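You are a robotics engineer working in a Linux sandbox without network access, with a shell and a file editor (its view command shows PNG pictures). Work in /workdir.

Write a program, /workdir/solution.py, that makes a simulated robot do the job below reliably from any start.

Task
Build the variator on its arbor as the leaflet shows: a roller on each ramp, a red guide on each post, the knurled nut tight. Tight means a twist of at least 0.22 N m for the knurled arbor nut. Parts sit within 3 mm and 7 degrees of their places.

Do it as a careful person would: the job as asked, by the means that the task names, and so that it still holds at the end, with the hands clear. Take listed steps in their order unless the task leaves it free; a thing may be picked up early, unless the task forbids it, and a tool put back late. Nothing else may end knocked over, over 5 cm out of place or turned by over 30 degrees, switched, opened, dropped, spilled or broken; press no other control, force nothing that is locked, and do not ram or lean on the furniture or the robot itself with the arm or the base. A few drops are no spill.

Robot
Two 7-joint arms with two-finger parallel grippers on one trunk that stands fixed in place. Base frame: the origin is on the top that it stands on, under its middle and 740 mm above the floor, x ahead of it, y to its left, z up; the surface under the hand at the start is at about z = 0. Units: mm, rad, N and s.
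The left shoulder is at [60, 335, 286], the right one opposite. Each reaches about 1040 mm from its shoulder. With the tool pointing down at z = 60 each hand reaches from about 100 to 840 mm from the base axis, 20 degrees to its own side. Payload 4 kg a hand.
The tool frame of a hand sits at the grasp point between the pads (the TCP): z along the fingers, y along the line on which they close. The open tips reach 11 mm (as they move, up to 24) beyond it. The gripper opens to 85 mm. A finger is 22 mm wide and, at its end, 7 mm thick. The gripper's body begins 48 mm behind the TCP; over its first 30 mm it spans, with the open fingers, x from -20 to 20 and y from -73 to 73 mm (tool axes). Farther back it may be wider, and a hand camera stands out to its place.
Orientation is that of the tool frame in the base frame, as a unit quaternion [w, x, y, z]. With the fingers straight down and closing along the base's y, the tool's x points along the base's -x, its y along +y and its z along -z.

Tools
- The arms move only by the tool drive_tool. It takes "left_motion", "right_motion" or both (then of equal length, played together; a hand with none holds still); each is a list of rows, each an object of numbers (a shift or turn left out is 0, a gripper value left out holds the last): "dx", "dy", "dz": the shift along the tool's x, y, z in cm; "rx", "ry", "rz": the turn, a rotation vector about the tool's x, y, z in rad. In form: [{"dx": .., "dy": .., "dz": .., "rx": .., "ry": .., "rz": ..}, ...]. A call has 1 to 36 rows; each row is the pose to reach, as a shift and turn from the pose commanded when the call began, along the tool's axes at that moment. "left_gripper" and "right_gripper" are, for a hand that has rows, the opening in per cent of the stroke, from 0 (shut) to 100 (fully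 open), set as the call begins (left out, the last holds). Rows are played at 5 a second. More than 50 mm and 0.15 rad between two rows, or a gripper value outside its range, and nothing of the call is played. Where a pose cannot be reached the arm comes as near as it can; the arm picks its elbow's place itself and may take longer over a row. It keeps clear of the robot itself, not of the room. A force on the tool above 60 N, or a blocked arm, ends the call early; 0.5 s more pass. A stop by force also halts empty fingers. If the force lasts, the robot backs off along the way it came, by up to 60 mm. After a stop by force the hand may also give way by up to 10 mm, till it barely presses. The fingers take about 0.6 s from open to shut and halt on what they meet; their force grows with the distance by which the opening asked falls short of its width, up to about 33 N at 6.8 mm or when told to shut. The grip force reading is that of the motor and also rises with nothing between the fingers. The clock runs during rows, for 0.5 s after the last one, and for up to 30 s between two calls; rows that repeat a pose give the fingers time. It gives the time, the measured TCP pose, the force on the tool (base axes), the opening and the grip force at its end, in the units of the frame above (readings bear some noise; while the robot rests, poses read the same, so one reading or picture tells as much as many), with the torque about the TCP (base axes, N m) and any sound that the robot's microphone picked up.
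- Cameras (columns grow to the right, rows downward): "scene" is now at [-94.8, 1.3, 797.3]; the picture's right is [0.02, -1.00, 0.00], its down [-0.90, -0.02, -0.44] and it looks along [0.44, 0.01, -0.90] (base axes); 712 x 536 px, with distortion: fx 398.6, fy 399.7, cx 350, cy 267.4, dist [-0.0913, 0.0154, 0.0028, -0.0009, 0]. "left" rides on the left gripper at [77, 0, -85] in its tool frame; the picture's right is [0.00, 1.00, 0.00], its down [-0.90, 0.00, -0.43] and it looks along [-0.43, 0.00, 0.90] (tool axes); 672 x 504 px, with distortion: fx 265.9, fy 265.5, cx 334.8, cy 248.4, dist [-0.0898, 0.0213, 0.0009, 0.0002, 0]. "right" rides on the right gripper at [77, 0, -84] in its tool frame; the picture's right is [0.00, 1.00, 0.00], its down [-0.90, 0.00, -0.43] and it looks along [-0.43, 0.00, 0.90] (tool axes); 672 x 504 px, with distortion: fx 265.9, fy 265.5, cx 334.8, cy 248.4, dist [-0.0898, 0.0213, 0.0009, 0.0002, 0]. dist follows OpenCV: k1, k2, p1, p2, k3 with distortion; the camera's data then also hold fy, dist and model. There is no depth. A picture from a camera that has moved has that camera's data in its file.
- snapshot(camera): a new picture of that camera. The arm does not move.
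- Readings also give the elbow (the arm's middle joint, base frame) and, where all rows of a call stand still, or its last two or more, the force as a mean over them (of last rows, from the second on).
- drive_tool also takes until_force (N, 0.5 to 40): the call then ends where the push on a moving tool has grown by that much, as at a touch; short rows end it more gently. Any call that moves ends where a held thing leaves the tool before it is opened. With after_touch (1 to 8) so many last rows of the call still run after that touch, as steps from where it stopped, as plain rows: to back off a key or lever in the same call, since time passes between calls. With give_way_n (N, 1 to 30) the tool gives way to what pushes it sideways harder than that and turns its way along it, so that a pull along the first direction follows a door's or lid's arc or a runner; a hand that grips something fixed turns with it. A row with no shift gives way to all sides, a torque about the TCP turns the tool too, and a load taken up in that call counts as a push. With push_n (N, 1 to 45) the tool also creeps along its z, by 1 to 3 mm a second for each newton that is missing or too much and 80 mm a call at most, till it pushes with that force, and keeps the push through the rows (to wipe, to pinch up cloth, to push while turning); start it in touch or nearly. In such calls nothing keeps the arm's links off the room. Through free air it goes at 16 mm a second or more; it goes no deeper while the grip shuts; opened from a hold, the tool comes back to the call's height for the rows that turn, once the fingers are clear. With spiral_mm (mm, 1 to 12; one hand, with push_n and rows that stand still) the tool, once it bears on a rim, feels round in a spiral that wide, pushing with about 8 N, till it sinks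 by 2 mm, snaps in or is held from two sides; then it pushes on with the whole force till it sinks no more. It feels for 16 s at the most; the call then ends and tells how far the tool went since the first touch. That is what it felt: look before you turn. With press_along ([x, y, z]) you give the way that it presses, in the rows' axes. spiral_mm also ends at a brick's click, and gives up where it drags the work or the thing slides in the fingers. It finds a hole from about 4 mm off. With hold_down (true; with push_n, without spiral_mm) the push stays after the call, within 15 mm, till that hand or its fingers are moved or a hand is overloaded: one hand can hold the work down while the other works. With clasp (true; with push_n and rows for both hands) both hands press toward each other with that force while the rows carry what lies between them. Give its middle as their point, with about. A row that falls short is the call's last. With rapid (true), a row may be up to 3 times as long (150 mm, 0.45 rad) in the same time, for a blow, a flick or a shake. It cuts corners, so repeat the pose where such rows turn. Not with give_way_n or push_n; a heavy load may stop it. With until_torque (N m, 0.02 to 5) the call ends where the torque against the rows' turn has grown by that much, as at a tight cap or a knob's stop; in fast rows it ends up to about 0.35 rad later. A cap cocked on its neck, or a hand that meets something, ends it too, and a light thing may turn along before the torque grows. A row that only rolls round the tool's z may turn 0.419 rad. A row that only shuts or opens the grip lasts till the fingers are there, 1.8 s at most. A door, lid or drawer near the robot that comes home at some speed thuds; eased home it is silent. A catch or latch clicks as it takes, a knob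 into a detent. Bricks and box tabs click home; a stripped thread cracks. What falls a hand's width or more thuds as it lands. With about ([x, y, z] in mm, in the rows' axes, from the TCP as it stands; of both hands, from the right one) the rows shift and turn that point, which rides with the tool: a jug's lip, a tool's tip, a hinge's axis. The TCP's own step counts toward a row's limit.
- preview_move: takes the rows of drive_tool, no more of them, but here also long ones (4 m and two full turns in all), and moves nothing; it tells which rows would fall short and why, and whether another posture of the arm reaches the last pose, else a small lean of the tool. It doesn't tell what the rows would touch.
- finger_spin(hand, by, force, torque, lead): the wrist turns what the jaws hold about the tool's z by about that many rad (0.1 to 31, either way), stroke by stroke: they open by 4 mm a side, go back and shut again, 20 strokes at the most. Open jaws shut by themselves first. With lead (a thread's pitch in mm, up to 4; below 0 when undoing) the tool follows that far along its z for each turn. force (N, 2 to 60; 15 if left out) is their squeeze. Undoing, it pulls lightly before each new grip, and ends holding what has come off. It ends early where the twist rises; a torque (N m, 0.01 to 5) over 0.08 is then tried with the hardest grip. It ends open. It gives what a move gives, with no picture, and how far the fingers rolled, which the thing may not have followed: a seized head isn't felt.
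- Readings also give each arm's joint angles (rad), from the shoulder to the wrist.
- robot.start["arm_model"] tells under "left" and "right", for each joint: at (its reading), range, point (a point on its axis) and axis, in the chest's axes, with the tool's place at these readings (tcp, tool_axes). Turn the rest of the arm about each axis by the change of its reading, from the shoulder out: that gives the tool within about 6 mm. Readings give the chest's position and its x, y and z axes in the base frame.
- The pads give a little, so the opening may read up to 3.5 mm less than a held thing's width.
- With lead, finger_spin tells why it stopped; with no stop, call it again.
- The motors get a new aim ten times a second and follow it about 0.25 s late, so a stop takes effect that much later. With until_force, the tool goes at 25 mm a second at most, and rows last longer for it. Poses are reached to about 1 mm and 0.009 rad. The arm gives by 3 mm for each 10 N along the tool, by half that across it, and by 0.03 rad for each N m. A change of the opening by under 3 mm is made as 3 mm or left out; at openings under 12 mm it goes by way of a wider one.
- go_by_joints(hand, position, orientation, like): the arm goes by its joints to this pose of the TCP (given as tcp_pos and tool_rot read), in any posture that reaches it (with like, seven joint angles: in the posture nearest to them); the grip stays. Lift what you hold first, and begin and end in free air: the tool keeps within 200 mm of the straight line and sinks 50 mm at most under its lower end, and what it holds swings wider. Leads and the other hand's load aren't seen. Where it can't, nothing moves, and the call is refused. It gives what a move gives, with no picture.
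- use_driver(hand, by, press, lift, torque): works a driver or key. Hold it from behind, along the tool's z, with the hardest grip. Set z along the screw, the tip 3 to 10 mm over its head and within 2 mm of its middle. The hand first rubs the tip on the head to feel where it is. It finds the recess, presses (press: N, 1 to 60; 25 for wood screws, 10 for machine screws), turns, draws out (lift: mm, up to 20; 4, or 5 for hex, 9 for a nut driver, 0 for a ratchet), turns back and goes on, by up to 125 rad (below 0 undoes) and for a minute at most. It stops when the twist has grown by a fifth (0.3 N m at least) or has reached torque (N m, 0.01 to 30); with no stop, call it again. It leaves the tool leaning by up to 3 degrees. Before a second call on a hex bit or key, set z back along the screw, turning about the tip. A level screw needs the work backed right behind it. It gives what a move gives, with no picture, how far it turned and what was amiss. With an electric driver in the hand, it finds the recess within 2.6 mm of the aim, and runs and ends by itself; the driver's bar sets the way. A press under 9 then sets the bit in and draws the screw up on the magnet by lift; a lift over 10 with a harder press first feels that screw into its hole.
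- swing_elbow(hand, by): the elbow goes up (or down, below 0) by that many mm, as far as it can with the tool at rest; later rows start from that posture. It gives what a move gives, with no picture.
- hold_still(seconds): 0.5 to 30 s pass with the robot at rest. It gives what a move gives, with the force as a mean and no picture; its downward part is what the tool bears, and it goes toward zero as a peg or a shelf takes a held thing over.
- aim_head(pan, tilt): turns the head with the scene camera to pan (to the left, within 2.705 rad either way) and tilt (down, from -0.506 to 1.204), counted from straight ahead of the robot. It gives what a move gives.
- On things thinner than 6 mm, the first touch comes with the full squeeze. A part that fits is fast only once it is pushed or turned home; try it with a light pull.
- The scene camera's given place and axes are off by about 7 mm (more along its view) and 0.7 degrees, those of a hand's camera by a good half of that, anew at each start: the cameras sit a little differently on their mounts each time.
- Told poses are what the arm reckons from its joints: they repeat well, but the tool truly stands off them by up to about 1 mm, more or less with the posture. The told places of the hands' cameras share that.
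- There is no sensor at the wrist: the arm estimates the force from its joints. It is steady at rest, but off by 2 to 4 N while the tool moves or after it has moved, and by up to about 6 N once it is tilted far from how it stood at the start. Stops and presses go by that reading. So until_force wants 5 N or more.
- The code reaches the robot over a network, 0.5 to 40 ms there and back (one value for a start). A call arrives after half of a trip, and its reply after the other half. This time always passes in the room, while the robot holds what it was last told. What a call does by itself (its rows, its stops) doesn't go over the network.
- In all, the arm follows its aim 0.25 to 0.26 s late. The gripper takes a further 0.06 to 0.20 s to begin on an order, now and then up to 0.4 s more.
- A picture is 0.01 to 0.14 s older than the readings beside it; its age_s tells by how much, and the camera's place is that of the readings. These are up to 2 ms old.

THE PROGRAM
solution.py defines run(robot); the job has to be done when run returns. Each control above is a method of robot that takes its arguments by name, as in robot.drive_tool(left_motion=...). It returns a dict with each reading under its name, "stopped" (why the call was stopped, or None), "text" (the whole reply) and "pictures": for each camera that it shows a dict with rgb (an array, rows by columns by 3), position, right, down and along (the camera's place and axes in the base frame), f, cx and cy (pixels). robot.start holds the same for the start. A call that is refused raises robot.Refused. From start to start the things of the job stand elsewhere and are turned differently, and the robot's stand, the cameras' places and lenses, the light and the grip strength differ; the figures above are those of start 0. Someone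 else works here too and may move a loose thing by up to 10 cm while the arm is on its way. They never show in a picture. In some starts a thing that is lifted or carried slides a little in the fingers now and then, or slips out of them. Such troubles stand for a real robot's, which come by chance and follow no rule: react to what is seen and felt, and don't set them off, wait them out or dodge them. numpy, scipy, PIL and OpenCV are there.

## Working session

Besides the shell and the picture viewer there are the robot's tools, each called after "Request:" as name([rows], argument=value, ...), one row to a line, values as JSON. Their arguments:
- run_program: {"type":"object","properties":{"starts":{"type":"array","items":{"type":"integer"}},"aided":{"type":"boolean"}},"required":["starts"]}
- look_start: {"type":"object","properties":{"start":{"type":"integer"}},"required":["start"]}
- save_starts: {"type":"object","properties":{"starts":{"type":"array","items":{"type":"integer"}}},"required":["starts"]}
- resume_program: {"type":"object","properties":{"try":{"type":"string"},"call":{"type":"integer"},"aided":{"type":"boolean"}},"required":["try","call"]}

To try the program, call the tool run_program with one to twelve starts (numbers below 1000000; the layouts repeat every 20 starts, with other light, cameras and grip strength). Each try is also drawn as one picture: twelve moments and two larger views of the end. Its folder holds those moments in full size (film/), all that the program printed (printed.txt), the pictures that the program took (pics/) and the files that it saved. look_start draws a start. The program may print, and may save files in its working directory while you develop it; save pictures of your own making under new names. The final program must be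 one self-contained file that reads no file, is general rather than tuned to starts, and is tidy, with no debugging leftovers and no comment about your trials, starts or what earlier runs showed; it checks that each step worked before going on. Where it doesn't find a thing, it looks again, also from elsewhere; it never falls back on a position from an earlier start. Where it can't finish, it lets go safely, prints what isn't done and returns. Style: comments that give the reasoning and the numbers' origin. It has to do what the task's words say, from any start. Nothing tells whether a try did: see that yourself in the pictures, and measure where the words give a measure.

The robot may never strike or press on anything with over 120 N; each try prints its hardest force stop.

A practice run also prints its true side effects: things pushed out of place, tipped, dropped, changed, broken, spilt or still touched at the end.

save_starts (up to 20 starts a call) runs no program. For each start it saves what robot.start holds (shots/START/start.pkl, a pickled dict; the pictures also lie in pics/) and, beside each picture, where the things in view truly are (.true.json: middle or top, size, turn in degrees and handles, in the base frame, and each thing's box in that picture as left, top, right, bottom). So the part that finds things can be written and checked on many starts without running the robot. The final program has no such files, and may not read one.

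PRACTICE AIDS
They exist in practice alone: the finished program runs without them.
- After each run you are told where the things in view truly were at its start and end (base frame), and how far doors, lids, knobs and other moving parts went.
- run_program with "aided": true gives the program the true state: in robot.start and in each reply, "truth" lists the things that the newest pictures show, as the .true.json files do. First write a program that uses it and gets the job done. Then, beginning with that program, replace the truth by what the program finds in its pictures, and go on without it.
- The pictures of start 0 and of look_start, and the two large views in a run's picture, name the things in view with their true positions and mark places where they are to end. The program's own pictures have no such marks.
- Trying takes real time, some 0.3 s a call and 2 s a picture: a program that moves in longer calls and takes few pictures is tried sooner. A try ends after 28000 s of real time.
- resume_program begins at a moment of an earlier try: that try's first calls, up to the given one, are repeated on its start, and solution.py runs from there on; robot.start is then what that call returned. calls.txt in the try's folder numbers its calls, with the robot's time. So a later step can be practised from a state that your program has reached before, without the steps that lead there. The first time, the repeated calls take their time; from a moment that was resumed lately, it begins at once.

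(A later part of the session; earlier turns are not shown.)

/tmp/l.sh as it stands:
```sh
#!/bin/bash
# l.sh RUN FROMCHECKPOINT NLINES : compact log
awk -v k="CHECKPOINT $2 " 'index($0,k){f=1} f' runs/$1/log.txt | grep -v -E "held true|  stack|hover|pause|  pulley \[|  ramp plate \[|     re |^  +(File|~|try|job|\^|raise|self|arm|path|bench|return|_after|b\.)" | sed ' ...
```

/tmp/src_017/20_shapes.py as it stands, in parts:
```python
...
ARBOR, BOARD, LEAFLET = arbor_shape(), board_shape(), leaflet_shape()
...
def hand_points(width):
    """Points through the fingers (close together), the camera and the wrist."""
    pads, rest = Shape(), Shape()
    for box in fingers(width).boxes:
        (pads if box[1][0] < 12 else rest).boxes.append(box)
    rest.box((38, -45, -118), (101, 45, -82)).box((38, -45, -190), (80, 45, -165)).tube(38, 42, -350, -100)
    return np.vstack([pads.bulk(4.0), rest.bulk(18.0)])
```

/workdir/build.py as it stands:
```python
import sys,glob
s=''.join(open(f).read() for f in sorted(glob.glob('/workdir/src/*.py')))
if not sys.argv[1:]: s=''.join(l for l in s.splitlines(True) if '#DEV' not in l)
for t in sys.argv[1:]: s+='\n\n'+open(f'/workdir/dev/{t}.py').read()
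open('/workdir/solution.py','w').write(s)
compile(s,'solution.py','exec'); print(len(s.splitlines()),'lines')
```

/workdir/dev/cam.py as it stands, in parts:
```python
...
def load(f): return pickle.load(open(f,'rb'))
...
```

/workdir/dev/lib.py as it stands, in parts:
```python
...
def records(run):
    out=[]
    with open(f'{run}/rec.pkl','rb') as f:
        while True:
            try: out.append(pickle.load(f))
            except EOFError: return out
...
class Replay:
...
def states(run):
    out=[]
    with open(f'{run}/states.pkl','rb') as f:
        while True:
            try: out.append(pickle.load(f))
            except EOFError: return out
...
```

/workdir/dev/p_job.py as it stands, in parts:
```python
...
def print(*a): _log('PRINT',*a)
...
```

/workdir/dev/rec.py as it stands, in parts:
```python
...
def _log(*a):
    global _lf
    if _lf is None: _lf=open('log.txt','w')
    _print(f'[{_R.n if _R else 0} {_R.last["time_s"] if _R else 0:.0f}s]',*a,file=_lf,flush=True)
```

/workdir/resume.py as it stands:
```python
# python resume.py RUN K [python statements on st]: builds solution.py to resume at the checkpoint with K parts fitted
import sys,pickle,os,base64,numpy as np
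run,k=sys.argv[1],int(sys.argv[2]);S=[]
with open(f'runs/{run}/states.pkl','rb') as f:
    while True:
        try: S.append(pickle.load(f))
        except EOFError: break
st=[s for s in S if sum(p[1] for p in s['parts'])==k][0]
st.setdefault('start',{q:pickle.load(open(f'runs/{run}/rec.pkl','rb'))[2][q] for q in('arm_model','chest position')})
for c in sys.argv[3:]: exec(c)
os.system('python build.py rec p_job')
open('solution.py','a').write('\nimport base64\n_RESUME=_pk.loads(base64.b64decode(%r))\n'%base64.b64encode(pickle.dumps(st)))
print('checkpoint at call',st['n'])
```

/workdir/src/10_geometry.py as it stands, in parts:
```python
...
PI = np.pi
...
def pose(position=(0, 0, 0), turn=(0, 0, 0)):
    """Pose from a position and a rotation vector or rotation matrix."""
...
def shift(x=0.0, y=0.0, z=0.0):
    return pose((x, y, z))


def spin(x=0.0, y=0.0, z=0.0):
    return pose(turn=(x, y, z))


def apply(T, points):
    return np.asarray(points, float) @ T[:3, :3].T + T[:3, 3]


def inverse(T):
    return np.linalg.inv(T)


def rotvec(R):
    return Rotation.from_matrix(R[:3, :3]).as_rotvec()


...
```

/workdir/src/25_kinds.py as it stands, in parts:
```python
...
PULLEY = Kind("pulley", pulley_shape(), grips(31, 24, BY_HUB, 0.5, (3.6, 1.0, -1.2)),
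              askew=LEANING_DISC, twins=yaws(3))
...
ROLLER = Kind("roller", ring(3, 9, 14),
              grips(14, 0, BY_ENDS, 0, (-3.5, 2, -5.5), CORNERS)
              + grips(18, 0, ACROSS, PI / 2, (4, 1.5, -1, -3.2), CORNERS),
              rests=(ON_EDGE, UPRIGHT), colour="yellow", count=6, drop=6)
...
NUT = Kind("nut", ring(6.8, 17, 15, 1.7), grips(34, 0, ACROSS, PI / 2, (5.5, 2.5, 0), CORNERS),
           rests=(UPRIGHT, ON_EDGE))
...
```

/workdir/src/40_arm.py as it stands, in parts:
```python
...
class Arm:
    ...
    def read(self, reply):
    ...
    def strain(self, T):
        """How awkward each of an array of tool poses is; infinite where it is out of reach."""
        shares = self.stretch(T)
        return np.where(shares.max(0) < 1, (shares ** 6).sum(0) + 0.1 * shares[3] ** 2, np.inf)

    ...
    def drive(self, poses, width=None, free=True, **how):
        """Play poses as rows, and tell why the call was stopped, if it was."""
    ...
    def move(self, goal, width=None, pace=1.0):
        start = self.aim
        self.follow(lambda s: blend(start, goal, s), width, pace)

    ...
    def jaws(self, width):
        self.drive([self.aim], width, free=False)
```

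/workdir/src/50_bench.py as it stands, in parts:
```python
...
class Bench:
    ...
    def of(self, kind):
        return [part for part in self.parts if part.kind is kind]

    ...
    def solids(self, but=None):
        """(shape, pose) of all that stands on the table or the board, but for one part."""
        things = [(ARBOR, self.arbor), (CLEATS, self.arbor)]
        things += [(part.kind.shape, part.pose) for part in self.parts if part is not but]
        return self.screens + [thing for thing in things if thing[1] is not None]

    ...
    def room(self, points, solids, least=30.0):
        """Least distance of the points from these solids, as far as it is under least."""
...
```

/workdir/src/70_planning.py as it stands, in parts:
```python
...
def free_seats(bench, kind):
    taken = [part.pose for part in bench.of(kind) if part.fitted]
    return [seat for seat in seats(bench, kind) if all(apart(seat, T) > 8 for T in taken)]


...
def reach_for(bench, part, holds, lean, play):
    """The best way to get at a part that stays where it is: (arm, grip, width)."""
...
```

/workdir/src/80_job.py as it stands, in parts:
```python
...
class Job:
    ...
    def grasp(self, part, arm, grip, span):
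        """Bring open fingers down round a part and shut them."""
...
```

```bash
cd /workdir && /tmp/l.sh 020_start4 1 200 200 | sed -n '1,30p'; echo ......; /tmp/l.sh 020_start4 8 70 200
```

```text
[126 172s] CHECKPOINT 1 missing [] cpu 60
[135 178s] FOUND drive boss [176.61 141.86 12. ] tilt 90 yaw 0.6 m 0.39 true-est [ 0.39 -0.86 0. ] tilt 90 yaw -90.0
[135 178s] plan right cost 10.8 span 24 stage rise 0.0 lean 0.52 [-2.6 -0. 21.33]
[143 193s] grip [-0.57 0.32 0.23] width 23.6 24 [-0.3 0.8 1. ]
[147 199s] alt 0.48 [-0.67 -0.02 -3.56] [ 0.02 -6.41 0.22]
[147 199s] alt 0.42 [ 0.03 0.19 -6.21] [ 0.01 -12.33 0.06]
[147 199s] alt 0.46 [-0.03 0.11 -4.17] [ 0.05 -4.65 0.68]
[147 199s] load 0.40 [-0.51 0.09 -0.02] [0. 0.95 0.04] w 23.6
[147 199s] put stage [567. 306. 16.5] rise 0.0 lean 1.04
[150 204s] down False [2.31 0.56 2.45] [3.6 0.6 4.9]
[162 214s] FOUND drive boss [569.68 306.28 16.5 ] tilt 0 yaw -49.8 m 0.51 true-est [-0.68 -0.28 0.5 ] tilt 180 yaw -80.0
[162 214s] plan left cost 0.6 span 24 seat rise 0.0 lean 0.00 [ 0. 0. 22.83]
[172 230s] grip [-0.25 -0.26 0.17] width 23.6 24 [-1. -0.9 -0.9]
[178 238s] load 0.40 [ 0.68 -0.09 0.44] [-0.1 -1.21 -0.01] w 23.6
[178 238s] put seat [360.59 91.11 73.5 ] rise 0.0 lean 0.01
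[181 244s] down False [ 0.92 -1.24 3.49] [ 1.2 -1.6 9. ]
[183 252s] stop: drive_tool  1 (left hand): it sank and bears again, or is held from two sides
[183 252s] spiral [ 1.32 -1.04 3.39] [-1.5 0. 0.9]
[185 258s] stop: drive_tool  1 (left hand): it sank and bears again, or is held from two sides
[185 258s] spiral [ 1.02 -1.94 3.39] [ 0.8 -0.9 -0.3]
[187 265s] stop: drive_tool  1 (left hand): it sank and bears again, or is held from two sides
[187 265s] spiral [ 0.92 -1.24 3.29] [-0.7 1.1 -0.5]
[187 265s] PRINT the drive boss did not go into its seat
[191 269s] load 0.45 [0. 0.05 0.32] [ 0.02 -1.35 0. ] w 23.6
[191 269s] put seat [360.28 90.93 73.5 ] rise 0.0 lean 0.03
[194 275s] down False [ 0.71 -1.12 2.99] [ 2.3 -1.3 9.6]
[206 284s] FOUND drive boss [360.09 90.59 74.3 ] tilt 0 yaw -34.8 m 0.65 true-est [-0.09 -0.59 -0.3 ] tilt 180 yaw -123.0
[206 284s] seat off [-0.19 -0.35 0.8 ] angle 0.0
[206 284s] CHECKPOINT 2 missing [] cpu 68
[215 290s] FOUND pulley [394.5 280.47 12. ] tilt 0 yaw -0.4 m 0.79 true-est [-0.5 -0.47 1. ] tilt 0 yaw -91.0
......
[507 583s] CHECKPOINT 8 missing [] cpu 102
[516 590s] FOUND roller [255.41 -39.5 21. ] tilt 90 yaw 177.8 m 0.60 true-est [-0.41 -0.5 0. ] tilt 90 yaw -90.0
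[516 590s] plan right cost 6.4 span 14 stage rise 0.0 lean 0.00 [-0. -0. 28.68]
[523 600s] grip [-0.16 -0.21 0.72] width 13.9 14 [-0.3 -0.1 -0.4]
[527 604s] load 0.13 [-0.62 0. -0.14] [ 0. 0. -0.01] w 13.9
[527 604s] put stage [171. 54. 9.] rise 0.0 lean 0.00
[530 608s] down False [ 0.03 -0.01 -0.86] [ 0.3 1.5 -0.3]
[542 616s] FOUND roller [171.29 54.53 9. ] tilt 90 yaw -22.6 m 0.67 true-est [-0.29 -0.53 0. ] tilt 90 yaw -112.0
[542 616s] plan right cost 26.3 span 14 stage rise 0.0 lean 0.00 [-0. -0. 28.68]
[549 627s] grip [ 0.02 -0.33 -0.18] width 13.9 14 [-0.3 0.8 0.9]
[553 630s] load 0.30 [0.63 0.03 0.17] [0. 0. 0.02] w 13.9
[553 630s] put stage [171. 54. 9.] rise 0.0 lean 0.00
[556 634s] down False [-0. -0.21 -0.57] [ 0.5 0.7 -0.4]
[568 642s] FOUND roller [170.81 53.47 9. ] tilt 90 yaw 157.3 m 0.62 true-est [ 0.19 -0.47 0. ] tilt 90 yaw -113.0
[568 642s] plan right cost 26.3 span 14 stage rise 0.0 lean 0.00 [ 0. -0. 28.68]
[575 652s] grip [-0.2 0.12 -0.78] width 13.9 14 [-0.1 0.7 2. ]
[579 656s] load 0.13 [-0.06 0. 0.03] [ 0. 0. -0.01] w 13.9
[579 656s] put stage [171. 54. 9.] rise 0.0 lean 0.00
[582 660s] down False [ 0.34 0.06 -0.33] [-1. 1.1 -0.7]
[594 667s] FOUND roller [171.3 53.62 9. ] tilt 90 yaw -23.5 m 0.64 true-est [-0.3 -0.62 0. ] tilt 90 yaw -112.0
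[594 667s] plan right cost 26.3 span 14 stage rise 0.0 lean 0.00 [-0. 0. 28.68]
[601 677s] grip [-0.65 -0.68 -0.38] width 13.9 14 [-1.2 0.1 -0.4]
[605 680s] load 0.22 [-0.02 0.03 0. ] [-0.01 -0. 0.1 ] w 13.9
[605 680s] put stage [171. 54. 9.] rise 0.0 lean 0.00
[608 684s] down False [-0.06 -0.05 -0.7 ] [-0.5 1.1 0. ]
[620 692s] FOUND roller [171.15 54.59 9. ] tilt 90 yaw -22.8 m 0.67 true-est [-0.15 -0.59 0. ] tilt 90 yaw -113.0
[620 692s] plan right cost 26.3 span 14 stage rise 0.0 lean 0.00 [ 0. -0. 28.68]
[627 703s] grip [ 0.2 0.01 -0.08] width 13.9 14 [1. 1.3 1. ]
[631 706s] load 0.13 [-0.39 0. -0.1 ] [ 0. 0. -0.01] w 13.9
[631 706s] put stage [171. 54. 9.] rise 0.0 lean 0.00
[634 710s] down False [-0.31 0.03 -1. ] [-0.3 0.5 1.3]
[646 718s] FOUND roller [170.89 54.8 9. ] tilt 90 yaw -23.1 m 0.66 true-est [ 0.11 -0.8 0. ] tilt 90 yaw -113.0
[646 718s] plan right cost 26.3 span 14 stage rise 0.0 lean 0.00 [-0. -0. 28.68]
[653 728s] grip [-0.18 -0.65 -0.08] width 13.9 14 [-0.7 1.4 0.6]
[657 731s] load 0.23 [-0.11 0.02 -0. ] [-0. 0. 0.06] w 13.9
[657 731s] put stage [171. 54. 9.] rise 0.0 lean 0.00
[660 735s] down False [-0.03 0.71 -0.69] [-1.9 0.9 0.4]
[672 743s] FOUND roller [171.91 54.56 9. ] tilt 90 yaw -21.8 m 0.66 true-est [-0.91 -0.56 0. ] tilt 90 yaw -112.0
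[672 743s] plan right cost 26.3 span 14 stage rise 0.0 lean 0.00 [-0. -0. 28.68]
[679 753s] grip [-0.12 -0.4 0.22] width 13.9 14 [-0.7 0. 1.5]
[683 757s] load 0.23 [-0.31 0.02 -0.07] [-0. 0. 0.04] w 13.9
[683 757s] put stage [171. 54. 9.] rise 0.0 lean 0.00
[686 762s] down False [-0.04 -0.3 -1.03] [-0.4 1. 3.8]
[698 770s] FOUND roller [171.13 54.23 9. ] tilt 90 yaw 156.6 m 0.64 true-est [-0.13 -0.23 0. ] tilt 90 yaw -113.0
[698 770s] plan right cost 26.3 span 14 stage rise 0.0 lean 0.00 [ 0. -0. 28.68]
[705 780s] grip [ 0.08 -0.6 0.02] width 13.9 14 [-2. -0.1 0.7]
[709 784s] load 0.22 [-0.15 0.05 -0.03] [-0.01 -0. 0.09] w 13.9
[709 784s] put stage [171. 54. 9.] rise 0.0 lean 0.00
[712 788s] down False [ 0.34 0.07 -1.06] [0.6 0.2 1.4]
[724 796s] FOUND roller [171.48 54.72 9. ] tilt 90 yaw -23.2 m 0.66 true-est [ 0.52 -0.72 0. ] tilt 90 yaw -113.0
[724 796s] plan right cost 26.3 span 14 stage rise 0.0 lean 0.00 [ 0. -0. 28.68]
[731 805s] grip [-0.17 -0.1 -0.38] width 13.9 14 [-0.8 1.5 0.6]
[735 809s] load 0.13 [-0.49 0. -0.1 ] [ 0. 0. -0.01] w 13.9
[735 809s] put stage [171. 54. 9.] rise 0.0 lean 0.00
[738 813s] down False [ 0.06 -0.05 -1.2 ] [-1. 0.7 0.7]
[750 821s] FOUND roller [171.72 54.37 9. ] tilt 90 yaw -22.9 m 0.68 true-est [ 0.28 -0.37 0. ] tilt 90 yaw -112.0
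[750 821s] plan right cost 26.3 span 14 stage rise 0.0 lean 0.00 [-0. 0. 28.68]
[757 832s] grip [-0.17 -0.36 0.32] width 13.9 14 [-1.3 0.4 2.7]
[761 836s] load 0.13 [-0.39 -0. -0.1 ] [-0.01 -0. 0.06] w 13.9
[761 836s] put stage [171. 54. 9.] rise 0.0 lean 0.01
[764 840s] down False [ 0.27 -0.56 -0.8 ] [0.6 1. 2.3]
[776 848s] FOUND roller [171.2 54.36 9. ] tilt 90 yaw -23.9 m 0.64 true-est [-0.2 -1.36 0. ] tilt 90 yaw -113.0
[776 848s] plan right cost 26.3 span 14 stage rise 0.0 lean 0.00 [-0. -0. 28.68]
[783 858s] grip [ 0.31 -0.33 0.62] width 13.9 14 [0. 1.9 1.5]
[787 861s] load 0.13 [-0.68 0. -0.16] [0. 0. 0.] w 13.9
[787 861s] put stage [171. 54. 9.] rise 0.0 lean 0.00
[790 865s] down False [-0.96 0.1 -0.34] [-0.6 1.2 2.1]
[802 873s] FOUND roller [170.41 54.45 9. ] tilt 90 yaw 158.4 m 0.65 true-est [-0.41 -0.45 0. ] tilt 90 yaw -113.0
[802 873s] plan right cost 26.3 span 14 stage rise 0.0 lean 0.00 [ 0. 0. 28.68]
[809 882s] grip [-0.06 0.27 0.02] width 13.9 14 [-0.5 1.8 0.1]
```

```bash
cd /workdir && awk '/CHECKPOINT 0/{f=1} /CHECKPOINT 4/{f=0} f' runs/020_start4/log.txt | sed 's/  */ /g' | cut -c1-190; grep -n "pulley \[" runs/020_start4/log.txt | cut -c1-170 | tail -12;  cat /tmp/tr.py /tmp/v3.py
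```

```text
[88 98s] CHECKPOINT 0 missing [] cpu 58
[97 134s] FOUND spacer [265.87 230.35 22.5 ] tilt 0 yaw 79.1 m 0.73 true-est [-0.87 -0.35 0.5 ] tilt 0 yaw -90.0
[97 134s] plan right cost 2.0 span 36 seat rise 2.25 lean 0.00 [ 0. 0. 19.32]
[104 146s] hover [-0.08 -0.06 0. ] score 0.62
[107 151s] grip [0.41 0.42 0.18] width 36.0 36 [0.2 0.6 1.9]
[108 153s] held true-est [-0.1 0. -0.1] tilt 0 yaw -90.0 est tilt 0
[111 155s] load 0.57 [ 0.1 -0.13 0.06] [ 0.04 -0.81 0. ] w 36.0
[111 155s] held true-est [ 0.17 -0.28 -0.3 ] tilt 0 yaw -94.0 est tilt 0
[111 155s] stack [-0.66 -0.01 0. ]
[111 155s] put seat [360.06 90.8 56. ] rise 1.5 lean 0.01
[113 157s] pause [ 0.15 0.33 63.44]
[114 161s] down False [-0.15 0.43 -0.16] [ 0. -0.3 2.8]
[126 172s] FOUND spacer [359.48 91.44 54.35] tilt 0 yaw -7.3 m 0.83 true-est [ 0.52 -1.44 0.65] tilt 0 yaw -95.0
[126 172s] seat off [-0.58 0.64 -0.15] angle 0.0
[126 172s] CHECKPOINT 1 missing [] cpu 60
[135 178s] FOUND drive boss [176.61 141.86 12. ] tilt 90 yaw 0.6 m 0.39 true-est [ 0.39 -0.86 0. ] tilt 90 yaw -90.0
[135 178s] plan right cost 10.8 span 24 stage rise 0.0 lean 0.52 [-2.6 -0. 21.33]
[140 188s] hover [-0.16 -0.41 0. ] score 0.39
[143 193s] grip [-0.57 0.32 0.23] width 23.6 24 [-0.3 0.8 1. ]
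[144 195s] held true-est [ 0.26 -0.41 -0.4 ] tilt 90 yaw -90.0 est tilt 90
[147 199s] alt 0.48 [-0.67 -0.02 -3.56] [ 0.02 -6.41 0.22]
[147 199s] alt 0.42 [ 0.03 0.19 -6.21] [ 0.01 -12.33 0.06]
[147 199s] alt 0.46 [-0.03 0.11 -4.17] [ 0.05 -4.65 0.68]
[147 199s] load 0.40 [-0.51 0.09 -0.02] [0. 0.95 0.04] w 23.6
[147 199s] held true-est [-1.79 -0.16 0.64] tilt 178 yaw -79.0 est tilt 0
[147 199s] put stage [567. 306. 16.5] rise 0.0 lean 1.04
[149 203s] pause [0.71 0.26 6.75]
[150 204s] down False [2.31 0.56 2.45] [3.6 0.6 4.9]
[162 214s] FOUND drive boss [569.68 306.28 16.5 ] tilt 0 yaw -49.8 m 0.51 true-est [-0.68 -0.28 0.5 ] tilt 180 yaw -80.0
[162 214s] plan left cost 0.6 span 24 seat rise 0.0 lean 0.00 [ 0. 0. 22.83]
[169 226s] hover [-0.94 -0.22 0. ] score 0.49
[172 230s] grip [-0.25 -0.26 0.17] width 23.6 24 [-1. -0.9 -0.9]
[173 232s] held true-est [-1.04 1.11 0.7 ] tilt 180 yaw -80.0 est tilt 0
[178 238s] load 0.40 [ 0.68 -0.09 0.44] [-0.1 -1.21 -0.01] w 23.6
[178 238s] held true-est [-0.66 1. 4.2 ] tilt 180 yaw -122.0 est tilt 0
[178 238s] stack [0.53 0.31 0. ]
[178 238s] put seat [360.59 91.11 73.5 ] rise 0.0 lean 0.01
[180 240s] pause [ 0.22 -0.04 60.09]
[181 244s] down False [ 0.92 -1.24 3.49] [ 1.2 -1.6 9. ]
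[183 252s] stop: drive_tool stopped in row 1 (left hand): it sank and bears again, or is held from two sides; the commanded pose is now the measured one
[183 252s] spiral [ 1.32 -1.04 3.39] [-1.5 0. 0.9]
[185 258s] stop: drive_tool stopped in row 1 (left hand): it sank and bears again, or is held from two sides; the commanded pose is now the measured one
[185 258s] spiral [ 1.02 -1.94 3.39] [ 0.8 -0.9 -0.3]
[187 265s] stop: drive_tool stopped in row 1 (left hand): it sank and bears again, or is held from two sides; the commanded pose is now the measured one
[187 265s] spiral [ 0.92 -1.24 3.29] [-0.7 1.1 -0.5]
[187 265s] PRINT the drive boss did not go into its seat
[191 269s] load 0.45 [0. 0.05 0.32] [ 0.02 -1.35 0. ] w 23.6
[191 269s] held true-est [-2.07 0.6 3.66] tilt 180 yaw -123.0 est tilt 0
[191 269s] stack [-0.31 -0.17 0. ]
[191 269s] put seat [360.28 90.93 73.5 ] rise 0.0 lean 0.03
[193 271s] pause [-0.29 1.08 60.09]
[194 275s] down False [ 0.71 -1.12 2.99] [ 2.3 -1.3 9.6]
[206 284s] FOUND drive boss [360.09 90.59 74.3 ] tilt 0 yaw -34.8 m 0.65 true-est [-0.09 -0.59 -0.3 ] tilt 180 yaw -123.0
[206 284s] seat off [-0.19 -0.35 0.8 ] angle 0.0
[206 284s] CHECKPOINT 2 missing [] cpu 68
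[215 290s] FOUND pulley [394.5 280.47 12. ] tilt 0 yaw -0.4 m 0.79 true-est [-0.5 -0.47 1. ] tilt 0 yaw -91.0
[215 290s] plan left cost 0.2 span 31 seat rise 0.0 lean 0.00 [ 0. -0. 44.72]
[219 294s] hover [-0.38 -0.3 0. ] score 0.77
[222 299s] grip [ 0.08 0.13 -0.12] width 31.9 31 [1.6 1.5 0. ]
[223 301s] held true-est [-0.79 0.34 -0.6 ] tilt 0 yaw -90.0 est tilt 0
[226 303s] load 0.76 [-0.17 -0.14 -0.08] [ 0.46 -0.01 -0.46] w 31.9
[226 303s] held true-est [-0.95 0.66 -0.1 ] tilt 0 yaw -90.0 est tilt 0
[226 303s] stack [-0.27 0.02 0. ]
[226 303s] put seat [360.01 90.95 57. ] rise 0.0 lean 0.00
[228 306s] pause [ 0.04 -0.66 59.28]
[229 310s] down False [ 0.04 -0.66 0.38] [0.9 0.7 0.9]
[241 318s] FOUND pulley [360.12 90.4 56.98] tilt 0 yaw 0.2 m 0.78 true-est [-1.12 -0.4 1.02] tilt 0 yaw -90.0
[241 318s] seat off [ 0.11 -0.55 -0.02] angle 0.1
[241 318s] CHECKPOINT 3 missing [] cpu 74
[250 325s] FOUND roller [ 310.79 -149.87 21. ] tilt 90 yaw 178.5 m 0.58 true-est [-0.79 -0.13 0. ] tilt 90 yaw -90.0
[250 325s] plan left cost 2.5 span 14 seat rise 5.25 lean 0.00 [ 4. 0. 28.68]
[254 328s] hover [0.18 0.63 0. ] score 0.49
[257 332s] grip [-0.32 0.14 0.02] width 13.9 14 [-0.2 -0.5 -1.2]
[258 334s] held true-est [0.31 0.67 0.03] tilt 90 yaw -91.0 est tilt 90
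[261 337s] load 0.35 [-0.25 -0.05 -0.03] [-0.01 0. -0.01] w 13.9
[261 337s] held true-est [ 0.25 0.8 -0.28] tilt 90 yaw -30.0 est tilt 90
[261 337s] stack [ 0.12 -0.6 0. ]
[261 337s] turn 0.0
[261 337s] pulley [ 0. -0. 0.] 0.2 -> -0.0 deg true-est [-1.13 -0.35 1. ] tilt 0 yaw -90.0
[261 337s] put seat [383.07 77.08 82.55] rise 5.25 lean 0.00
[263 342s] pause [0.35 0.05 5.8 ]
[264 343s] down False [-0.05 -0.05 -1. ] [-0.4 0.5 -0.6]
[276 352s] turn -4.0
[276 352s] pulley [ 0.93 -0.23 0. ] -4.1 -> -4.5 deg true-est [-1.06 -0.12 1. ] tilt 0 yaw -95.0
[276 352s] FOUND roller [381.53 76.05 77.3 ] tilt 90 yaw -124.5 m 0.50 true-est [-0.53 -0.05 -0.3 ] tilt 90 yaw -35.0
[276 352s] seat off [-0.29 0.22 -0. ] angle 0.0
69:[241 318s] FOUND pulley [360.12  90.4   56.98] tilt 0 yaw 0.2 m 0.78 true-est [-1.12 -0.4   1.02] tilt 0 yaw -90.0
81:[261 337s]   pulley [ 0. -0.  0.] 0.2 -> -0.0 deg true-est [-1.13 -0.35  1.  ] tilt 0 yaw -90.0
86:[276 352s]   pulley [ 0.93 -0.23  0.  ] -4.1 -> -4.5 deg true-est [-1.06 -0.12  1.  ] tilt 0 yaw -95.0
99:[296 370s]   pulley [-0.  0.  0.] -4.5 -> -4.5 deg true-est [-1.37 -0.32  1.  ] tilt 0 yaw -95.0
107:[302 377s]   pulley [-0.   -0.01  0.  ] -4.5 -> -4.7 deg true-est [-1.14  0.03  1.  ] tilt 0 yaw -94.0
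111:[317 390s]   pulley [-0.22  0.09  0.  ] -4.7 -> -4.3 deg true-est [-0.93 -0.06  1.  ] tilt 0 yaw -94.0
145:[404 483s]   pulley [ 0. -0.  0.] -4.3 -> -4.5 deg true-est [-0.16 -0.59  1.  ] tilt 0 yaw -94.0
150:[419 497s]   pulley [ 0.91 -0.35  0.  ] -3.9 -> -4.4 deg true-est [-1.08 -0.25  1.  ] tilt 0 yaw -95.0
165:[439 518s]   pulley [-0.    0.01  0.  ] -4.4 -> -5.0 deg true-est [-1.07 -0.68  1.  ] tilt 0 yaw -95.0
170:[454 532s]   pulley [-0.02  0.58  0.  ] -3.3 -> -3.6 deg true-est [-1.07 -0.31  1.  ] tilt 0 yaw -94.0
187:[492 567s]   pulley [0. 0. 0.] -3.6 -> -3.2 deg true-est [-0.81 -0.81  1.  ] tilt 0 yaw -94.0
192:[507 583s]   pulley [-0.3   0.08  0.  ] -3.8 -> -4.2 deg true-est [-0.51 -0.88  1.  ] tilt 0 yaw -94.0
exec(open('/workdir/dev/lib.py').read())
R=records('runs/'+sys.argv[1]);keys=sys.argv[2].split(',');a,b=int(sys.argv[3]),int(sys.argv[4]);last=None
for i,(n,k,r) in enumerate(R):
    if a<=i<=b and r.get('truth'):
        s=' | '.join(f"{x['name'][-8:]} {x['centre']} t{x['tilt']} y{x['yaw']}" for x in r['truth'] if any(q in x['name'] for q in keys))
        if s!=last: print(i,n,s)
        last=s
exec(open('/workdir/dev/lib.py').read())
V=run_views(sys.argv[1]);c=np.array(eval(sys.argv[2]),float);half=float(sys.argv[3])
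cam.save('a.png',cam.tile([overlay([],V[int(n)],c,half,400) for n in sys.argv[4:]],3))
```

```bash
cd /workdir && cat > /tmp/t9.py <<'E'
exec(open('/workdir/dev/lib.py').read())
run='runs/020_start4';st=[s for s in states(run) if sum(p[1] for p in s['parts'])==8][0]
J=Job(Replay(run));b=J.bench
b.arbor,b.board,b.leaflet=st['arbor'],st['board'],st['leaflet']
for p,(T,f,n) in zip(b.parts,st['parts']): p.pose,p.fitted,p.staged=T,f,n
part=[p for p in b.parts if not p.fitted][0]
print(b.arbor[:3,3]);
for p in b.parts[:9]: print(p.kind.name,p.fitted,p.pose[:3,3],apply(inverse(b.of(PULLEY)[0].pose),p.pose[:3,3]))
seat=free_seats(b,ROLLER)[0]
names={id(p.kind.shape):p.kind.name for p in b.parts};names[id(ARBOR)]='arbor'
for sx in (0,-1,1):
  for grip,w,c in ROLLER.holds[:5]:
    T=min(seat@shift(sx)@ROLLER.twins,key=lambda T:(T@grip)[2,2]+0.01*(T@grip)[:3,0]@seat[:3,0])
    for rise in (6,):
        tool=shift(z=rise)@T@grip
        print(sx,apply(inverse(seat),tool[:3,3]),rise,[(names.get(id(s),'?'),round(float(b.room(apply(tool,hand_points(16)),[(s,S)],5)),2)) for s,S in b.solids(part) if b.room(apply(tool,hand_points(16)),[(s,S)],5)<5],[a.strain(tool[None]) for a in b.arms],[a.strain((tool@spin(z=PI))[None]) for a in b.arms])
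E
python /tmp/t9.py
```

```text
[359.18  91.67   0.  ]
spacer True [359.18  91.67  54.5 ] [-1.31 -0.31 -2.5 ]
drive boss True [359.18  91.67  73.5 ] [-1.31 -0.31 16.5 ]
pulley True [360.51  91.88  57.  ] [ 0. -0.  0.]
roller True [381.35  77.7   77.3 ] [ 21.82 -12.6   20.3 ]
roller True [358.65  66.75  77.3 ] [  0.  -25.2  20.3]
roller True [337.82  80.93  77.3 ] [-21.82 -12.6   20.3 ]
roller True [383.21 102.83  77.3 ] [21.82 12.6  20.3 ]
roller True [362.37 117.01  77.3 ] [ 0.  25.2 20.3]
roller False [255.84 -39.52  21.  ] [ -94.68 -138.77  -36.  ]
0 [ 0.   34.68  0.  ] 6 [('drive boss', 4.15), ('pulley', -2.18), ('roller', 1.53), ('roller', 1.53)] [array([0.03]), array([0.17])] [array([inf]), array([0.15])]
0 [ 4.   34.68  0.  ] 6 [('pulley', -2.3), ('roller', 2.53), ('roller', 2.53)] [array([0.03]), array([0.17])] [array([inf]), array([0.15])]
0 [-4.   34.68  0.  ] 6 [('drive boss', 0.68), ('pulley', 1.02), ('roller', 1.6), ('roller', 1.6)] [array([0.02]), array([0.16])] [array([inf]), array([0.15])]
0 [ 8.   34.68  0.  ] 6 [('pulley', -2.43)] [array([0.03]), array([0.18])] [array([inf]), array([0.15])]
0 [-8.   34.68  0.  ] 6 [('arbor', 2.12), ('drive boss', -1.62), ('pulley', 1.83), ('roller', 1.67), ('roller', 1.67)] [array([0.02]), array([0.16])] [array([inf]), array([0.15])]
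-1 [-1.   34.68  0.  ] 6 [('drive boss', 3.26), ('pulley', -1.58), ('roller', 1.61), ('roller', 1.61)] [array([0.03]), array([0.17])] [array([inf]), array([0.15])]
-1 [ 3.   34.68  0.  ] 6 [('pulley', -1.8), ('roller', 1.81), ('roller', 1.81)] [array([0.03]), array([0.17])] [array([inf]), array([0.15])]
-1 [-5.   34.68  0.  ] 6 [('arbor', 4.36), ('drive boss', -0.14), ('pulley', 1.55), ('roller', 1.44), ('roller', 1.44)] [array([0.02]), array([0.16])] [array([inf]), array([0.15])]
-1 [ 7.   34.68  0.  ] 6 [('pulley', -1.93)] [array([0.03]), array([0.18])] [array([inf]), array([0.15])]
-1 [-9.   34.68  0.  ] 6 [('arbor', 1.48), ('drive boss', -1.51), ('pulley', 1.83), ('roller', 1.32), ('roller', 1.32)] [array([0.02]), array([0.16])] [array([inf]), array([0.15])]
1 [ 1.   34.68  0.  ] 6 [('pulley', -2.32), ('roller', 1.32), ('roller', 1.32)] [array([0.03]), array([0.17])] [array([inf]), array([0.15])]
1 [ 5.   34.68  0.  ] 6 [('pulley', -2.2), ('roller', 3.34), ('roller', 3.34)] [array([0.03]), array([0.17])] [array([inf]), array([0.15])]
1 [-3.   34.68  0.  ] 6 [('drive boss', 1.52), ('pulley', 0.15), ('roller', 1.39), ('roller', 1.39)] [array([0.02]), array([0.16])] [array([inf]), array([0.15])]
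1 [ 9.   34.68  0.  ] 6 [('pulley', -2.07)] [array([0.04]), array([0.18])] [array([inf]), array([0.15])]
1 [-7.   34.68  0.  ] 6 [('arbor', 2.83), ('drive boss', -1.67), ('pulley', 1.83), ('roller', 1.46), ('roller', 1.46)] [array([0.02]), array([0.16])] [array([inf]), array([0.15])]
```

```bash
cd /workdir && cat > /tmp/n2.py <<'E'
exec(open('/workdir/dev/lib.py').read())
R=records('runs/020_start9')
r=R[742][2];print([x for x in r['truth'] if 'nut' in x['name']]);print(r.keys())
print(R[733][0],R[733][2].keys())
for n in range(728,736): print(n,R[n][0],[ (x['yaw']) for x in R[n][2].get('truth') or [] if 'nut' in x['name']],R[n][2].get('right_moment'),R[n][2].get('right_width'),R[n][2].get('right_grasp_force'))
R=records('runs/020_start0')
for n in range(817,825): print(n,R[n][0],[ (x['yaw']) for x in R[n][2].get('truth') or [] if 'nut' in x['name']],R[n][2].get('right_moment'),R[n][2].get('right_width'),R[n][2].get('right_grasp_force'))
E
python /tmp/n2.py; tail -30 runs/020_start9/calls.txt | cut -c1-150; python /tmp/v3.py runs/020_start9 "(310,90,112)" 30 720 723 726 731 2>&1 | tail -1; grep -c . runs/020_start9/calls.txt
```

```text
[{'name': 'knurled arbor nut', 'centre': [310.0, 90.0, 112.0], 'size': [34.0, 34.0, 15.0], 'yaw': -161.0, 'tilt': 0, 'foot_top_z': [105.0, 120.0]}]
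dict_keys(['stopped', 'text', 'taken', 'truth', 'pictures'])
drive_tool dict_keys(['stopped', 'text', 'time_s', 'left_tcp_pos', 'left_tool_rot', 'left_force', 'left_mean force', 'left_moment', 'left_width', 'left_grasp_force', 'left_joint angles', 'left_elbow', 'right_tcp_pos', 'right_tool_rot', 'right_force', 'right_mean force', 'right_moment', 'right_width', 'right_grasp_force', 'right_joint angles', 'right_elbow', "right joints allow a turn about the tool's z of", 'chest position', 'chest axes', 'head pan, tilt', 'truth', 'pictures'])
728 drive_tool [-151.0] [0.21, -0.22, -0.06] 41.2 0.1
729 preview_move [-151.0] None None None
730 snapshot [-151.0] None None None
731 drive_tool [-151.0] [0.09, -0.26, -0.02] 41.2 0.0
732 drive_tool [-151.0] [-0.06, 0.02, -0.1] 41.2 0.0
733 drive_tool [-151.0] [0.25, -0.1, -0.19] 34.0 42.5
734 snapshot [-151.0] None None None
735 finger_spin [-143.0] [0.06, -0.19, -0.05] 50.8 0.0
817 drive_tool [128.0] [0.05, 0.24, -0.22] 40.8 0.1
818 preview_move [128.0] None None None
819 snapshot [128.0] None None None
820 drive_tool [128.0] [-0.22, 0.31, -0.18] 40.8 0.1
821 drive_tool [128.0] [-0.45, 0.41, 0.12] 40.8 0.1
822 drive_tool [128.0] [-0.32, 0.65, 0.04] 33.1 32.3
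823 snapshot [128.0] None None None
824 finger_spin [120.0] [-0.16, 0.3, -0.13] 50.4 0.0
719 948.2 s drive_tool
720 948.2 s snapshot
721 948.2 s preview_move
722 949.5 s drive_tool
723 949.5 s snapshot
724 949.6 s preview_move
725 950.9 s drive_tool
726 950.9 s snapshot
727 952.7 s preview_move
728 954.0 s drive_tool
729 954.0 s preview_move
730 954.0 s snapshot
731 955.4 s drive_tool
732 957.1 s drive_tool
733 958.0 s drive_tool
734 958.0 s snapshot
735 969.4 s finger_spin
736 969.4 s snapshot
737 981.6 s finger_spin
738 981.6 s snapshot
739 993.5 s finger_spin
740 993.5 s snapshot
741 1041.8 s finger_spin
742 1041.8 s snapshot
743 1085.6 s finger_spin
744 1085.6 s snapshot
745 1087.4 s drive_tool
746 1087.5 s preview_move
747 1090.6 s drive_tool
748 1093.8 s drive_tool
KeyError: 731
748
```

```bash
cd /workdir && sed -i "s/os.system('python build.py rec p_job')/os.system('python build.py rec p_job '+os.environ.get('TAIL',''))/" resume.py && cat > dev/x_nut.py <<'E'
def _after(job):
    b=job.bench;nut=b.of(NUT)[0];R=job.robot
    arm,*hold=reach_for(b,nut,NUT.holds,.2,7);job.grasp(nut,arm,*hold)
    def yaw(): return [x['yaw'] for x in R.truth['all'] if x['name'].split()[-1]=='nut'][0]
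    def sweep(label,step,n):
        m=[];y=[];a=[];a0=arm.tcp
        for k in range(n):
            arm.drive([arm.aim@spin(z=step)]*3,free=False);m.append(R.last[arm.name+'_moment'][2]);y.append(int(yaw()));a.append(np.degrees(rotvec(inverse(a0)@arm.tcp)[2]))
        _log('SWEEP',label,'\n   m',np.array(m),'\n   a',np.round(a,1),'\n   y',y)
    _log('TORQUE 0',yaw(),R.last[arm.name+'_grasp_force'])
    sweep('back',-.025,14);sweep('fwd',.025,26)
    arm.jaws(44);_log('opened',yaw())
    sweep('free back',-.025,8);sweep('free fwd',.025,8)
    for k in range(6):
        arm.drive([arm.aim@spin(z=-.07)]*2,free=False);y0=yaw();arm.jaws(0);y1=yaw();w=arm.width;m=R.last[arm.name+'_moment'][2];arm.jaws(44);_log('regrip',y0,y1,yaw(),w,m)
    arm.move(shift(z=30)@arm.aim,pace=.2)
E
TAIL=x_nut python resume.py 020_start9 15
```

```text
1991 lines
checkpoint at call 726
```

Request:
resume_program(try="020_start9", call=726, aided=true)

```text
start 9: the program ran to its end; ended at 1050 s after 87 calls; force stops 0; side effects: none; picture: runs/021_start9/film.png
truly, at the start (base frame, mm): brass spacer middle [215.0, 230.0, 23.0], turned -90.0 degrees; drive boss middle [128.0, 295.0, 12.0], turned -91.0 degrees; variator pulley middle [345.0, 280.0, 33.0], turned -90.0 degrees; roller weight middle [205.0, -40.0, 21.0], turned -90.0 degrees; roller weight middle [205.0, -95.0, 21.0], turned -90.0 degrees; roller weight middle [205.0, -150.0, 21.0], turned -90.0 degrees; roller weight middle [260.0, -40.0, 21.0], turned -90.0 degrees; roller weight middle [260.0, -95.0, 21.0], turned -90.0 degrees; roller weight middle [260.0, -150.0, 21.0], turned -90.0 degrees; ramp plate middle [365.0, -80.0, 26.0], turned -90.0 degrees; slide guide middle [175.0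, -8.0, 21.0], turned -81.0 degrees; slide guide middle [288.0, -278.0, 9.0], turned 92.0 degrees; slide guide middle [337.0, -175.0, 21.0], turned -151.0 degrees; arbor washer middle [385.0, -185.0, 22.0], turned -90.0 degrees; knurled arbor nut middle [137.0, 338.0, 8.0], turned -175.0 degrees; variator leaflet middle [563.0, 144.0, 133.0], turned -90.0 degrees
truly, at the end (base frame, mm): brass spacer middle [310.0, 90.0, 54.0], turned -111.0 degrees; variator pulley middle [310.0, 91.0, 77.0], turned -91.0 degrees; roller weight middle [288.0, 104.0, 77.0], turned 149.0 degrees; roller weight middle [310.0, 116.0, 77.0], turned -91.0 degrees; roller weight middle [331.0, 78.0, 77.0], turned -33.0 degrees; roller weight middle [332.0, 103.0, 77.0], turned -152.0 degrees; roller weight middle [288.0, 78.0, 77.0], turned -150.0 degrees; roller weight middle [310.0, 66.0, 77.0], turned 89.0 degrees; ramp plate middle [310.0, 90.0, 96.0], turned -91.0 degrees; slide guide middle [330.0, 124.0, 93.0], turned 59.0 degrees; slide guide middle [273.0, 91.0, 93.0], turned 179.0 degrees; slide guide middle [329.0, 57.0, 93.0], turned -62.0 degrees; arbor washer middle [310.0, 90.0, 103.0], turned -81.0 degrees; knurled arbor nut middle [310.0, 90.0, 112.0], turned -160.0 degrees
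calls 86 real 225 s cpu 2 s
```

```bash
cd /workdir && cat runs/021_start9/log.txt | cut -c1-260
```

```text
[0 952s] CHECKPOINT 15 missing [] cpu 1
[4 953s]   hover [-0.34 -0.93  0.  ] score 0.45
[7 958s]   grip [-0.53  0.07 -0.04] width 34.0 34 [-2.  -0.6  5.1]
[7 958s] TORQUE 0 -151.0 43.3
[21 973s] SWEEP back 
   m [-0.36 -0.4  -0.25 -0.37 -0.29 -0.24 -0.18 -0.13 -0.1  -0.15 -0.22 -0.36 -0.46 -0.36] 
   a [ -0.5  -2.1  -4.   -4.9  -6.7  -8.2  -9.7 -11.1 -12.5 -14.  -15.2 -16.3 -17.9 -19.7] 
   y [-151, -151, -151, -150, -150, -150, -150, -150, -150, -150, -150, -150, -149, -147]
[47 1003s] SWEEP fwd 
   m [0.31 0.43 0.27 0.26 0.38 0.5  0.57 0.56 0.54 0.66 0.77 0.6  0.61 0.3  0.48 0.52 0.28 0.31 0.37 0.4  0.12 0.28 0.2  0.14 0.11 0.13] 
   a [ 0.4  2.   3.4  4.7  6.1  7.2  8.8 10.2 11.5 13.  14.5 16.  17.3 18.7 20.1 21.8 23.1 24.5 26.3 27.8 29.2 30.6 32.2 33.7 34.9 36.5] 
   y [-147, -149, -150, -151, -152, -153, -154, -155, -156, -157, -158, -159, -159, -159, -159, -159, -159, -160, -160, -160, -160, -160, -160, -160, -160, -160]
[48 1005s] opened -160.0
[56 1014s] SWEEP free back 
   m [-0.05 -0.07 -0.01 -0.09 -0.01 -0.05 -0.07 -0.05] 
   a [ -1.2  -3.1  -4.4  -5.9  -7.3  -8.7 -10.  -11.3] 
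   y [-160, -160, -160, -160, -160, -160, -160, -160]
[64 1022s] SWEEP free fwd 
   m [-0.06 -0.07 -0.06 -0.02 -0.03  0.03 -0.04 -0.07] 
   a [ 1.1  2.7  3.9  5.4  6.9  8.3  9.6 11.3] 
   y [-160, -160, -160, -160, -160, -160, -160, -160]
[67 1025s] regrip -160.0 -160.0 -160.0 34.0 0.09
[70 1029s] regrip -160.0 -160.0 -160.0 34.0 -0.2
[73 1032s] regrip -160.0 -160.0 -160.0 34.0 0.03
[76 1036s] regrip -160.0 -160.0 -160.0 33.6 -0.02
[79 1039s] regrip -160.0 -160.0 -160.0 33.2 0.05
[82 1042s] regrip -160.0 -160.0 -160.0 32.8 -0.02
[86 1050s] PRINT The variator is built and its nut is tight.
```

```bash
cd /workdir && cat > /tmp/g.py <<'E'
import pickle,glob,numpy as np
seen={}
for d in sorted(glob.glob('runs/*')):
    s=int(d.split('start')[1])
    if s in seen: continue
    try: f=open(d+'/rec.pkl','rb')
    except: continue
    g=[]
    while len(g)<2:
        try: n,k,r=pickle.load(f)
        except Exception: break
        for h in('left','right'):
            if k.get(h+'_gripper')==0 and r.get(h+'_width',0)>10: g.append(r[h+'_grasp_force'])
    if g: seen[s]=g
print(seen)
E
python /tmp/g.py; grep -B3 -A12 "no clear way" runs/020_start9/log.txt | cut -c1-170
```

```text
{0: [32.2, 32.6], 1: [32.4, 31.8], 3: [38.2, 38.1], 6: [22.1, 22.8], 10: [20.6, 20.7], 11: [27.8, 28.1], 12: [33.4], 16: [31.5, 31.8], 17: [21.0, 20.5], 2: [34.4, 34.7], 4: [40.6, 41.2], 5: [35.7, 36.2], 7: [32.4, 33.1], 8: [35.8, 35.6], 9: [42.5]}
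[673 711s]   hover [-1.08 -0.29  0.  ] score 0.43
[676 715s]   grip [ 0.55  0.46 -0.03] width 34.0 34 [-1.6 -2.   2.4]
[677 717s]      held true-est [ 0.19 -0.77 -0.38] tilt 0 yaw -175.0 est tilt 0
[679 721s] PRINT no clear way for the right arm
[682 724s]   load 0.62 [-0.41  0.1   0.27] [-0.04  1.42  0.06] w 34.0
[682 724s]      held true-est [ 1.18 -0.91 -0.51] tilt 0 yaw -173.0 est tilt 0
[682 724s]   put stage [ 477.  -162.     7.5] rise 0.0 lean 0.28
[684 727s]   pause [-0.08 -0.49  5.05]
[685 728s]   down False [ 0.02  0.21 -0.95] [-0.9 -1.6  4. ]
[697 735s] FOUND nut [ 478.77 -161.52    7.5 ] tilt 0 yaw 18.8 m 0.58 true-est [-0.77  0.52  0.5 ] tilt 0 yaw -173.0
[697 735s]   plan right cost 0.1 span 34 seat rise 0.0 lean 0.00 [-0.    0.   18.54]
[701 738s]   hover [-0.56 -0.23  0.  ] score 0.44
[704 742s]   grip [ 0.19  0.45 -0.54] width 33.2 34 [-3.9 -1.2  2.7]
[705 744s]      held true-est [ 0.48 -0.95  0.  ] tilt 0 yaw -173.0 est tilt 0
[710 749s]   load 0.45 [-0.52  0.27 -0.22] [-0.02 -1.26 -0.  ] w 33.2
[710 749s]      held true-est [ 0.14 -0.54  0.2 ] tilt 0 yaw -132.0 est tilt 0
```

```bash
cd /workdir && for s in 17 11 16 10; do echo == $s; grep -E "spin|CHECKPOINT 1[45]|TORQUE" runs/017_start$s/log.txt | cut -c1-220; done; grep -B8 "no clear way" runs/020_start9/log.txt | head -4 | cut -c1-170
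```

```text
== 17
[616 663s] CHECKPOINT 14 missing [] cpu 166
[673 803s]   spin [-0.99  1.02  5.22] [-1.   0.2 -1.7] 50.3 {'stopped': None, 'time_s': 802.8, 'fingers rolled': 16.406, 'strokes': 6, 'pictures': {}}
[675 863s]   spin [-0.39 -0.48  3.22] [-0.9  1.1 -1.1] 50.3 {'stopped': None, 'time_s': 862.8, 'fingers rolled': 12.566, 'strokes': 5, 'pictures': {}}
[677 928s]    stop: finger_spin the twist at the wrist rose to the torque asked for
[677 928s]   spin [-0.49  0.02  1.62] [-2.   0.4  0.4] 50.0 {'stopped': 'the twist at the wrist rose to the torque asked for', 'time_s': 928.5, 'fingers rolled': 9.861, 'strokes': 7, 'pictures': {}}
[688 938s] CHECKPOINT 15 missing [] cpu 177
[708 961s] TORQUE -1 [ 0.21  0.09  0.11  0.02 -0.12 -0.17 -0.12 -0.11 -0.27 -0.3  -0.29 -0.23 -0.22 -0.24 -0.23] [  0.    -0.63  -1.9   -2.97  -4.17  -5.25  -6.07  -7.15  -7.97  -9.04 -10.88 -11.71 -12.97 -14.43 -15.25]
[716 1208s]    stop: finger_spin it has come off its thread and is still held
== 11
[679 816s] CHECKPOINT 14 missing [] cpu 235
[744 962s]   spin [ 0.31 -0.21  5.61] [-2.1  0.9 -2. ] 50.5 {'stopped': None, 'time_s': 962.1, 'fingers rolled': 16.232, 'strokes': 6, 'pictures': {}}
[746 1022s]   spin [-0.59 -0.71  4.11] [-0.5 -1.2 -0.1] 50.5 {'stopped': None, 'time_s': 1021.5, 'fingers rolled': 12.566, 'strokes': 5, 'pictures': {}}
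[748 1075s]    stop: finger_spin the twist at the wrist rose to the torque asked for
[748 1075s]   spin [-0.09 -0.01  2.61] [ 0.1  0.  -0.7] 50.5 {'stopped': 'the twist at the wrist rose to the torque asked for', 'time_s': 1075.1, 'fingers rolled': 8.762, 'strokes': 5, 'pictures': {}}
[759 1084s] CHECKPOINT 15 missing [] cpu 259
[779 1107s] TORQUE -1 [-0.19 -0.35 -0.33 -0.36 -0.24 -0.28 -0.16 -0.3  -0.2  -0.26 -0.28 -0.23 -0.26 -0.21 -0.23] [  0.    -0.09  -1.61  -2.78  -3.94  -5.28  -6.45  -7.61  -9.13 -10.57 -11.19 -12.63 -14.07 -15.4  -16.84]
[787 1335s]    stop: finger_spin it has come off its thread and is still held
== 16
[635 747s] CHECKPOINT 14 missing [] cpu 205
[662 846s]   spin [-0.73 -0.32  4.31] [ 0.1 -0.2  1.6] 51.1 {'stopped': None, 'time_s': 845.5, 'fingers rolled': 16.057, 'strokes': 6, 'pictures': {}}
[664 905s]   spin [-0.23 -0.22  1.91] [ 1.  -1.  -0.9] 50.4 {'stopped': None, 'time_s': 905.2, 'fingers rolled': 12.566, 'strokes': 5, 'pictures': {}}
[666 959s]    stop: finger_spin the twist at the wrist rose to the torque asked for
[666 959s]   spin [-0.43 -0.92 -0.09] [0.1 0.2 0.1] 50.4 {'stopped': 'the twist at the wrist rose to the torque asked for', 'time_s': 958.8, 'fingers rolled': 8.762, 'strokes': 5, 'pictures': {}}
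[677 968s] CHECKPOINT 15 missing [] cpu 211
[697 991s] TORQUE -1 [ 0.04 -0.39 -0.37 -0.18 -0.37 -0.33 -0.32 -0.28 -0.26 -0.23 -0.23 -0.17 -0.21 -0.19 -0.21] [  0.    -0.45  -1.34  -3.13  -3.76  -5.54  -6.08  -7.42  -8.77 -10.11 -11.27 -12.61 -13.78 -15.39 -16.46]
[705 1218s]    stop: finger_spin it has come off its thread and is still held
== 10
[657 691s] FOUND washer [310.47  89.37 103.  ] tilt 0 yaw 97.3 m 0.81 true-est [-0.47  0.63  1.  ] tilt 0 yaw -80.0
[657 691s]   seat off [ 0.19 -0.74 -0.5 ] angle 0.0
[657 691s] CHECKPOINT 14 missing [] cpu 120
[666 698s] FOUND nut [137.78 337.83   7.5 ] tilt 0 yaw 155.2 m 0.50 true-est [-0.78  0.17  0.5 ] tilt 0 yaw -175.0
```

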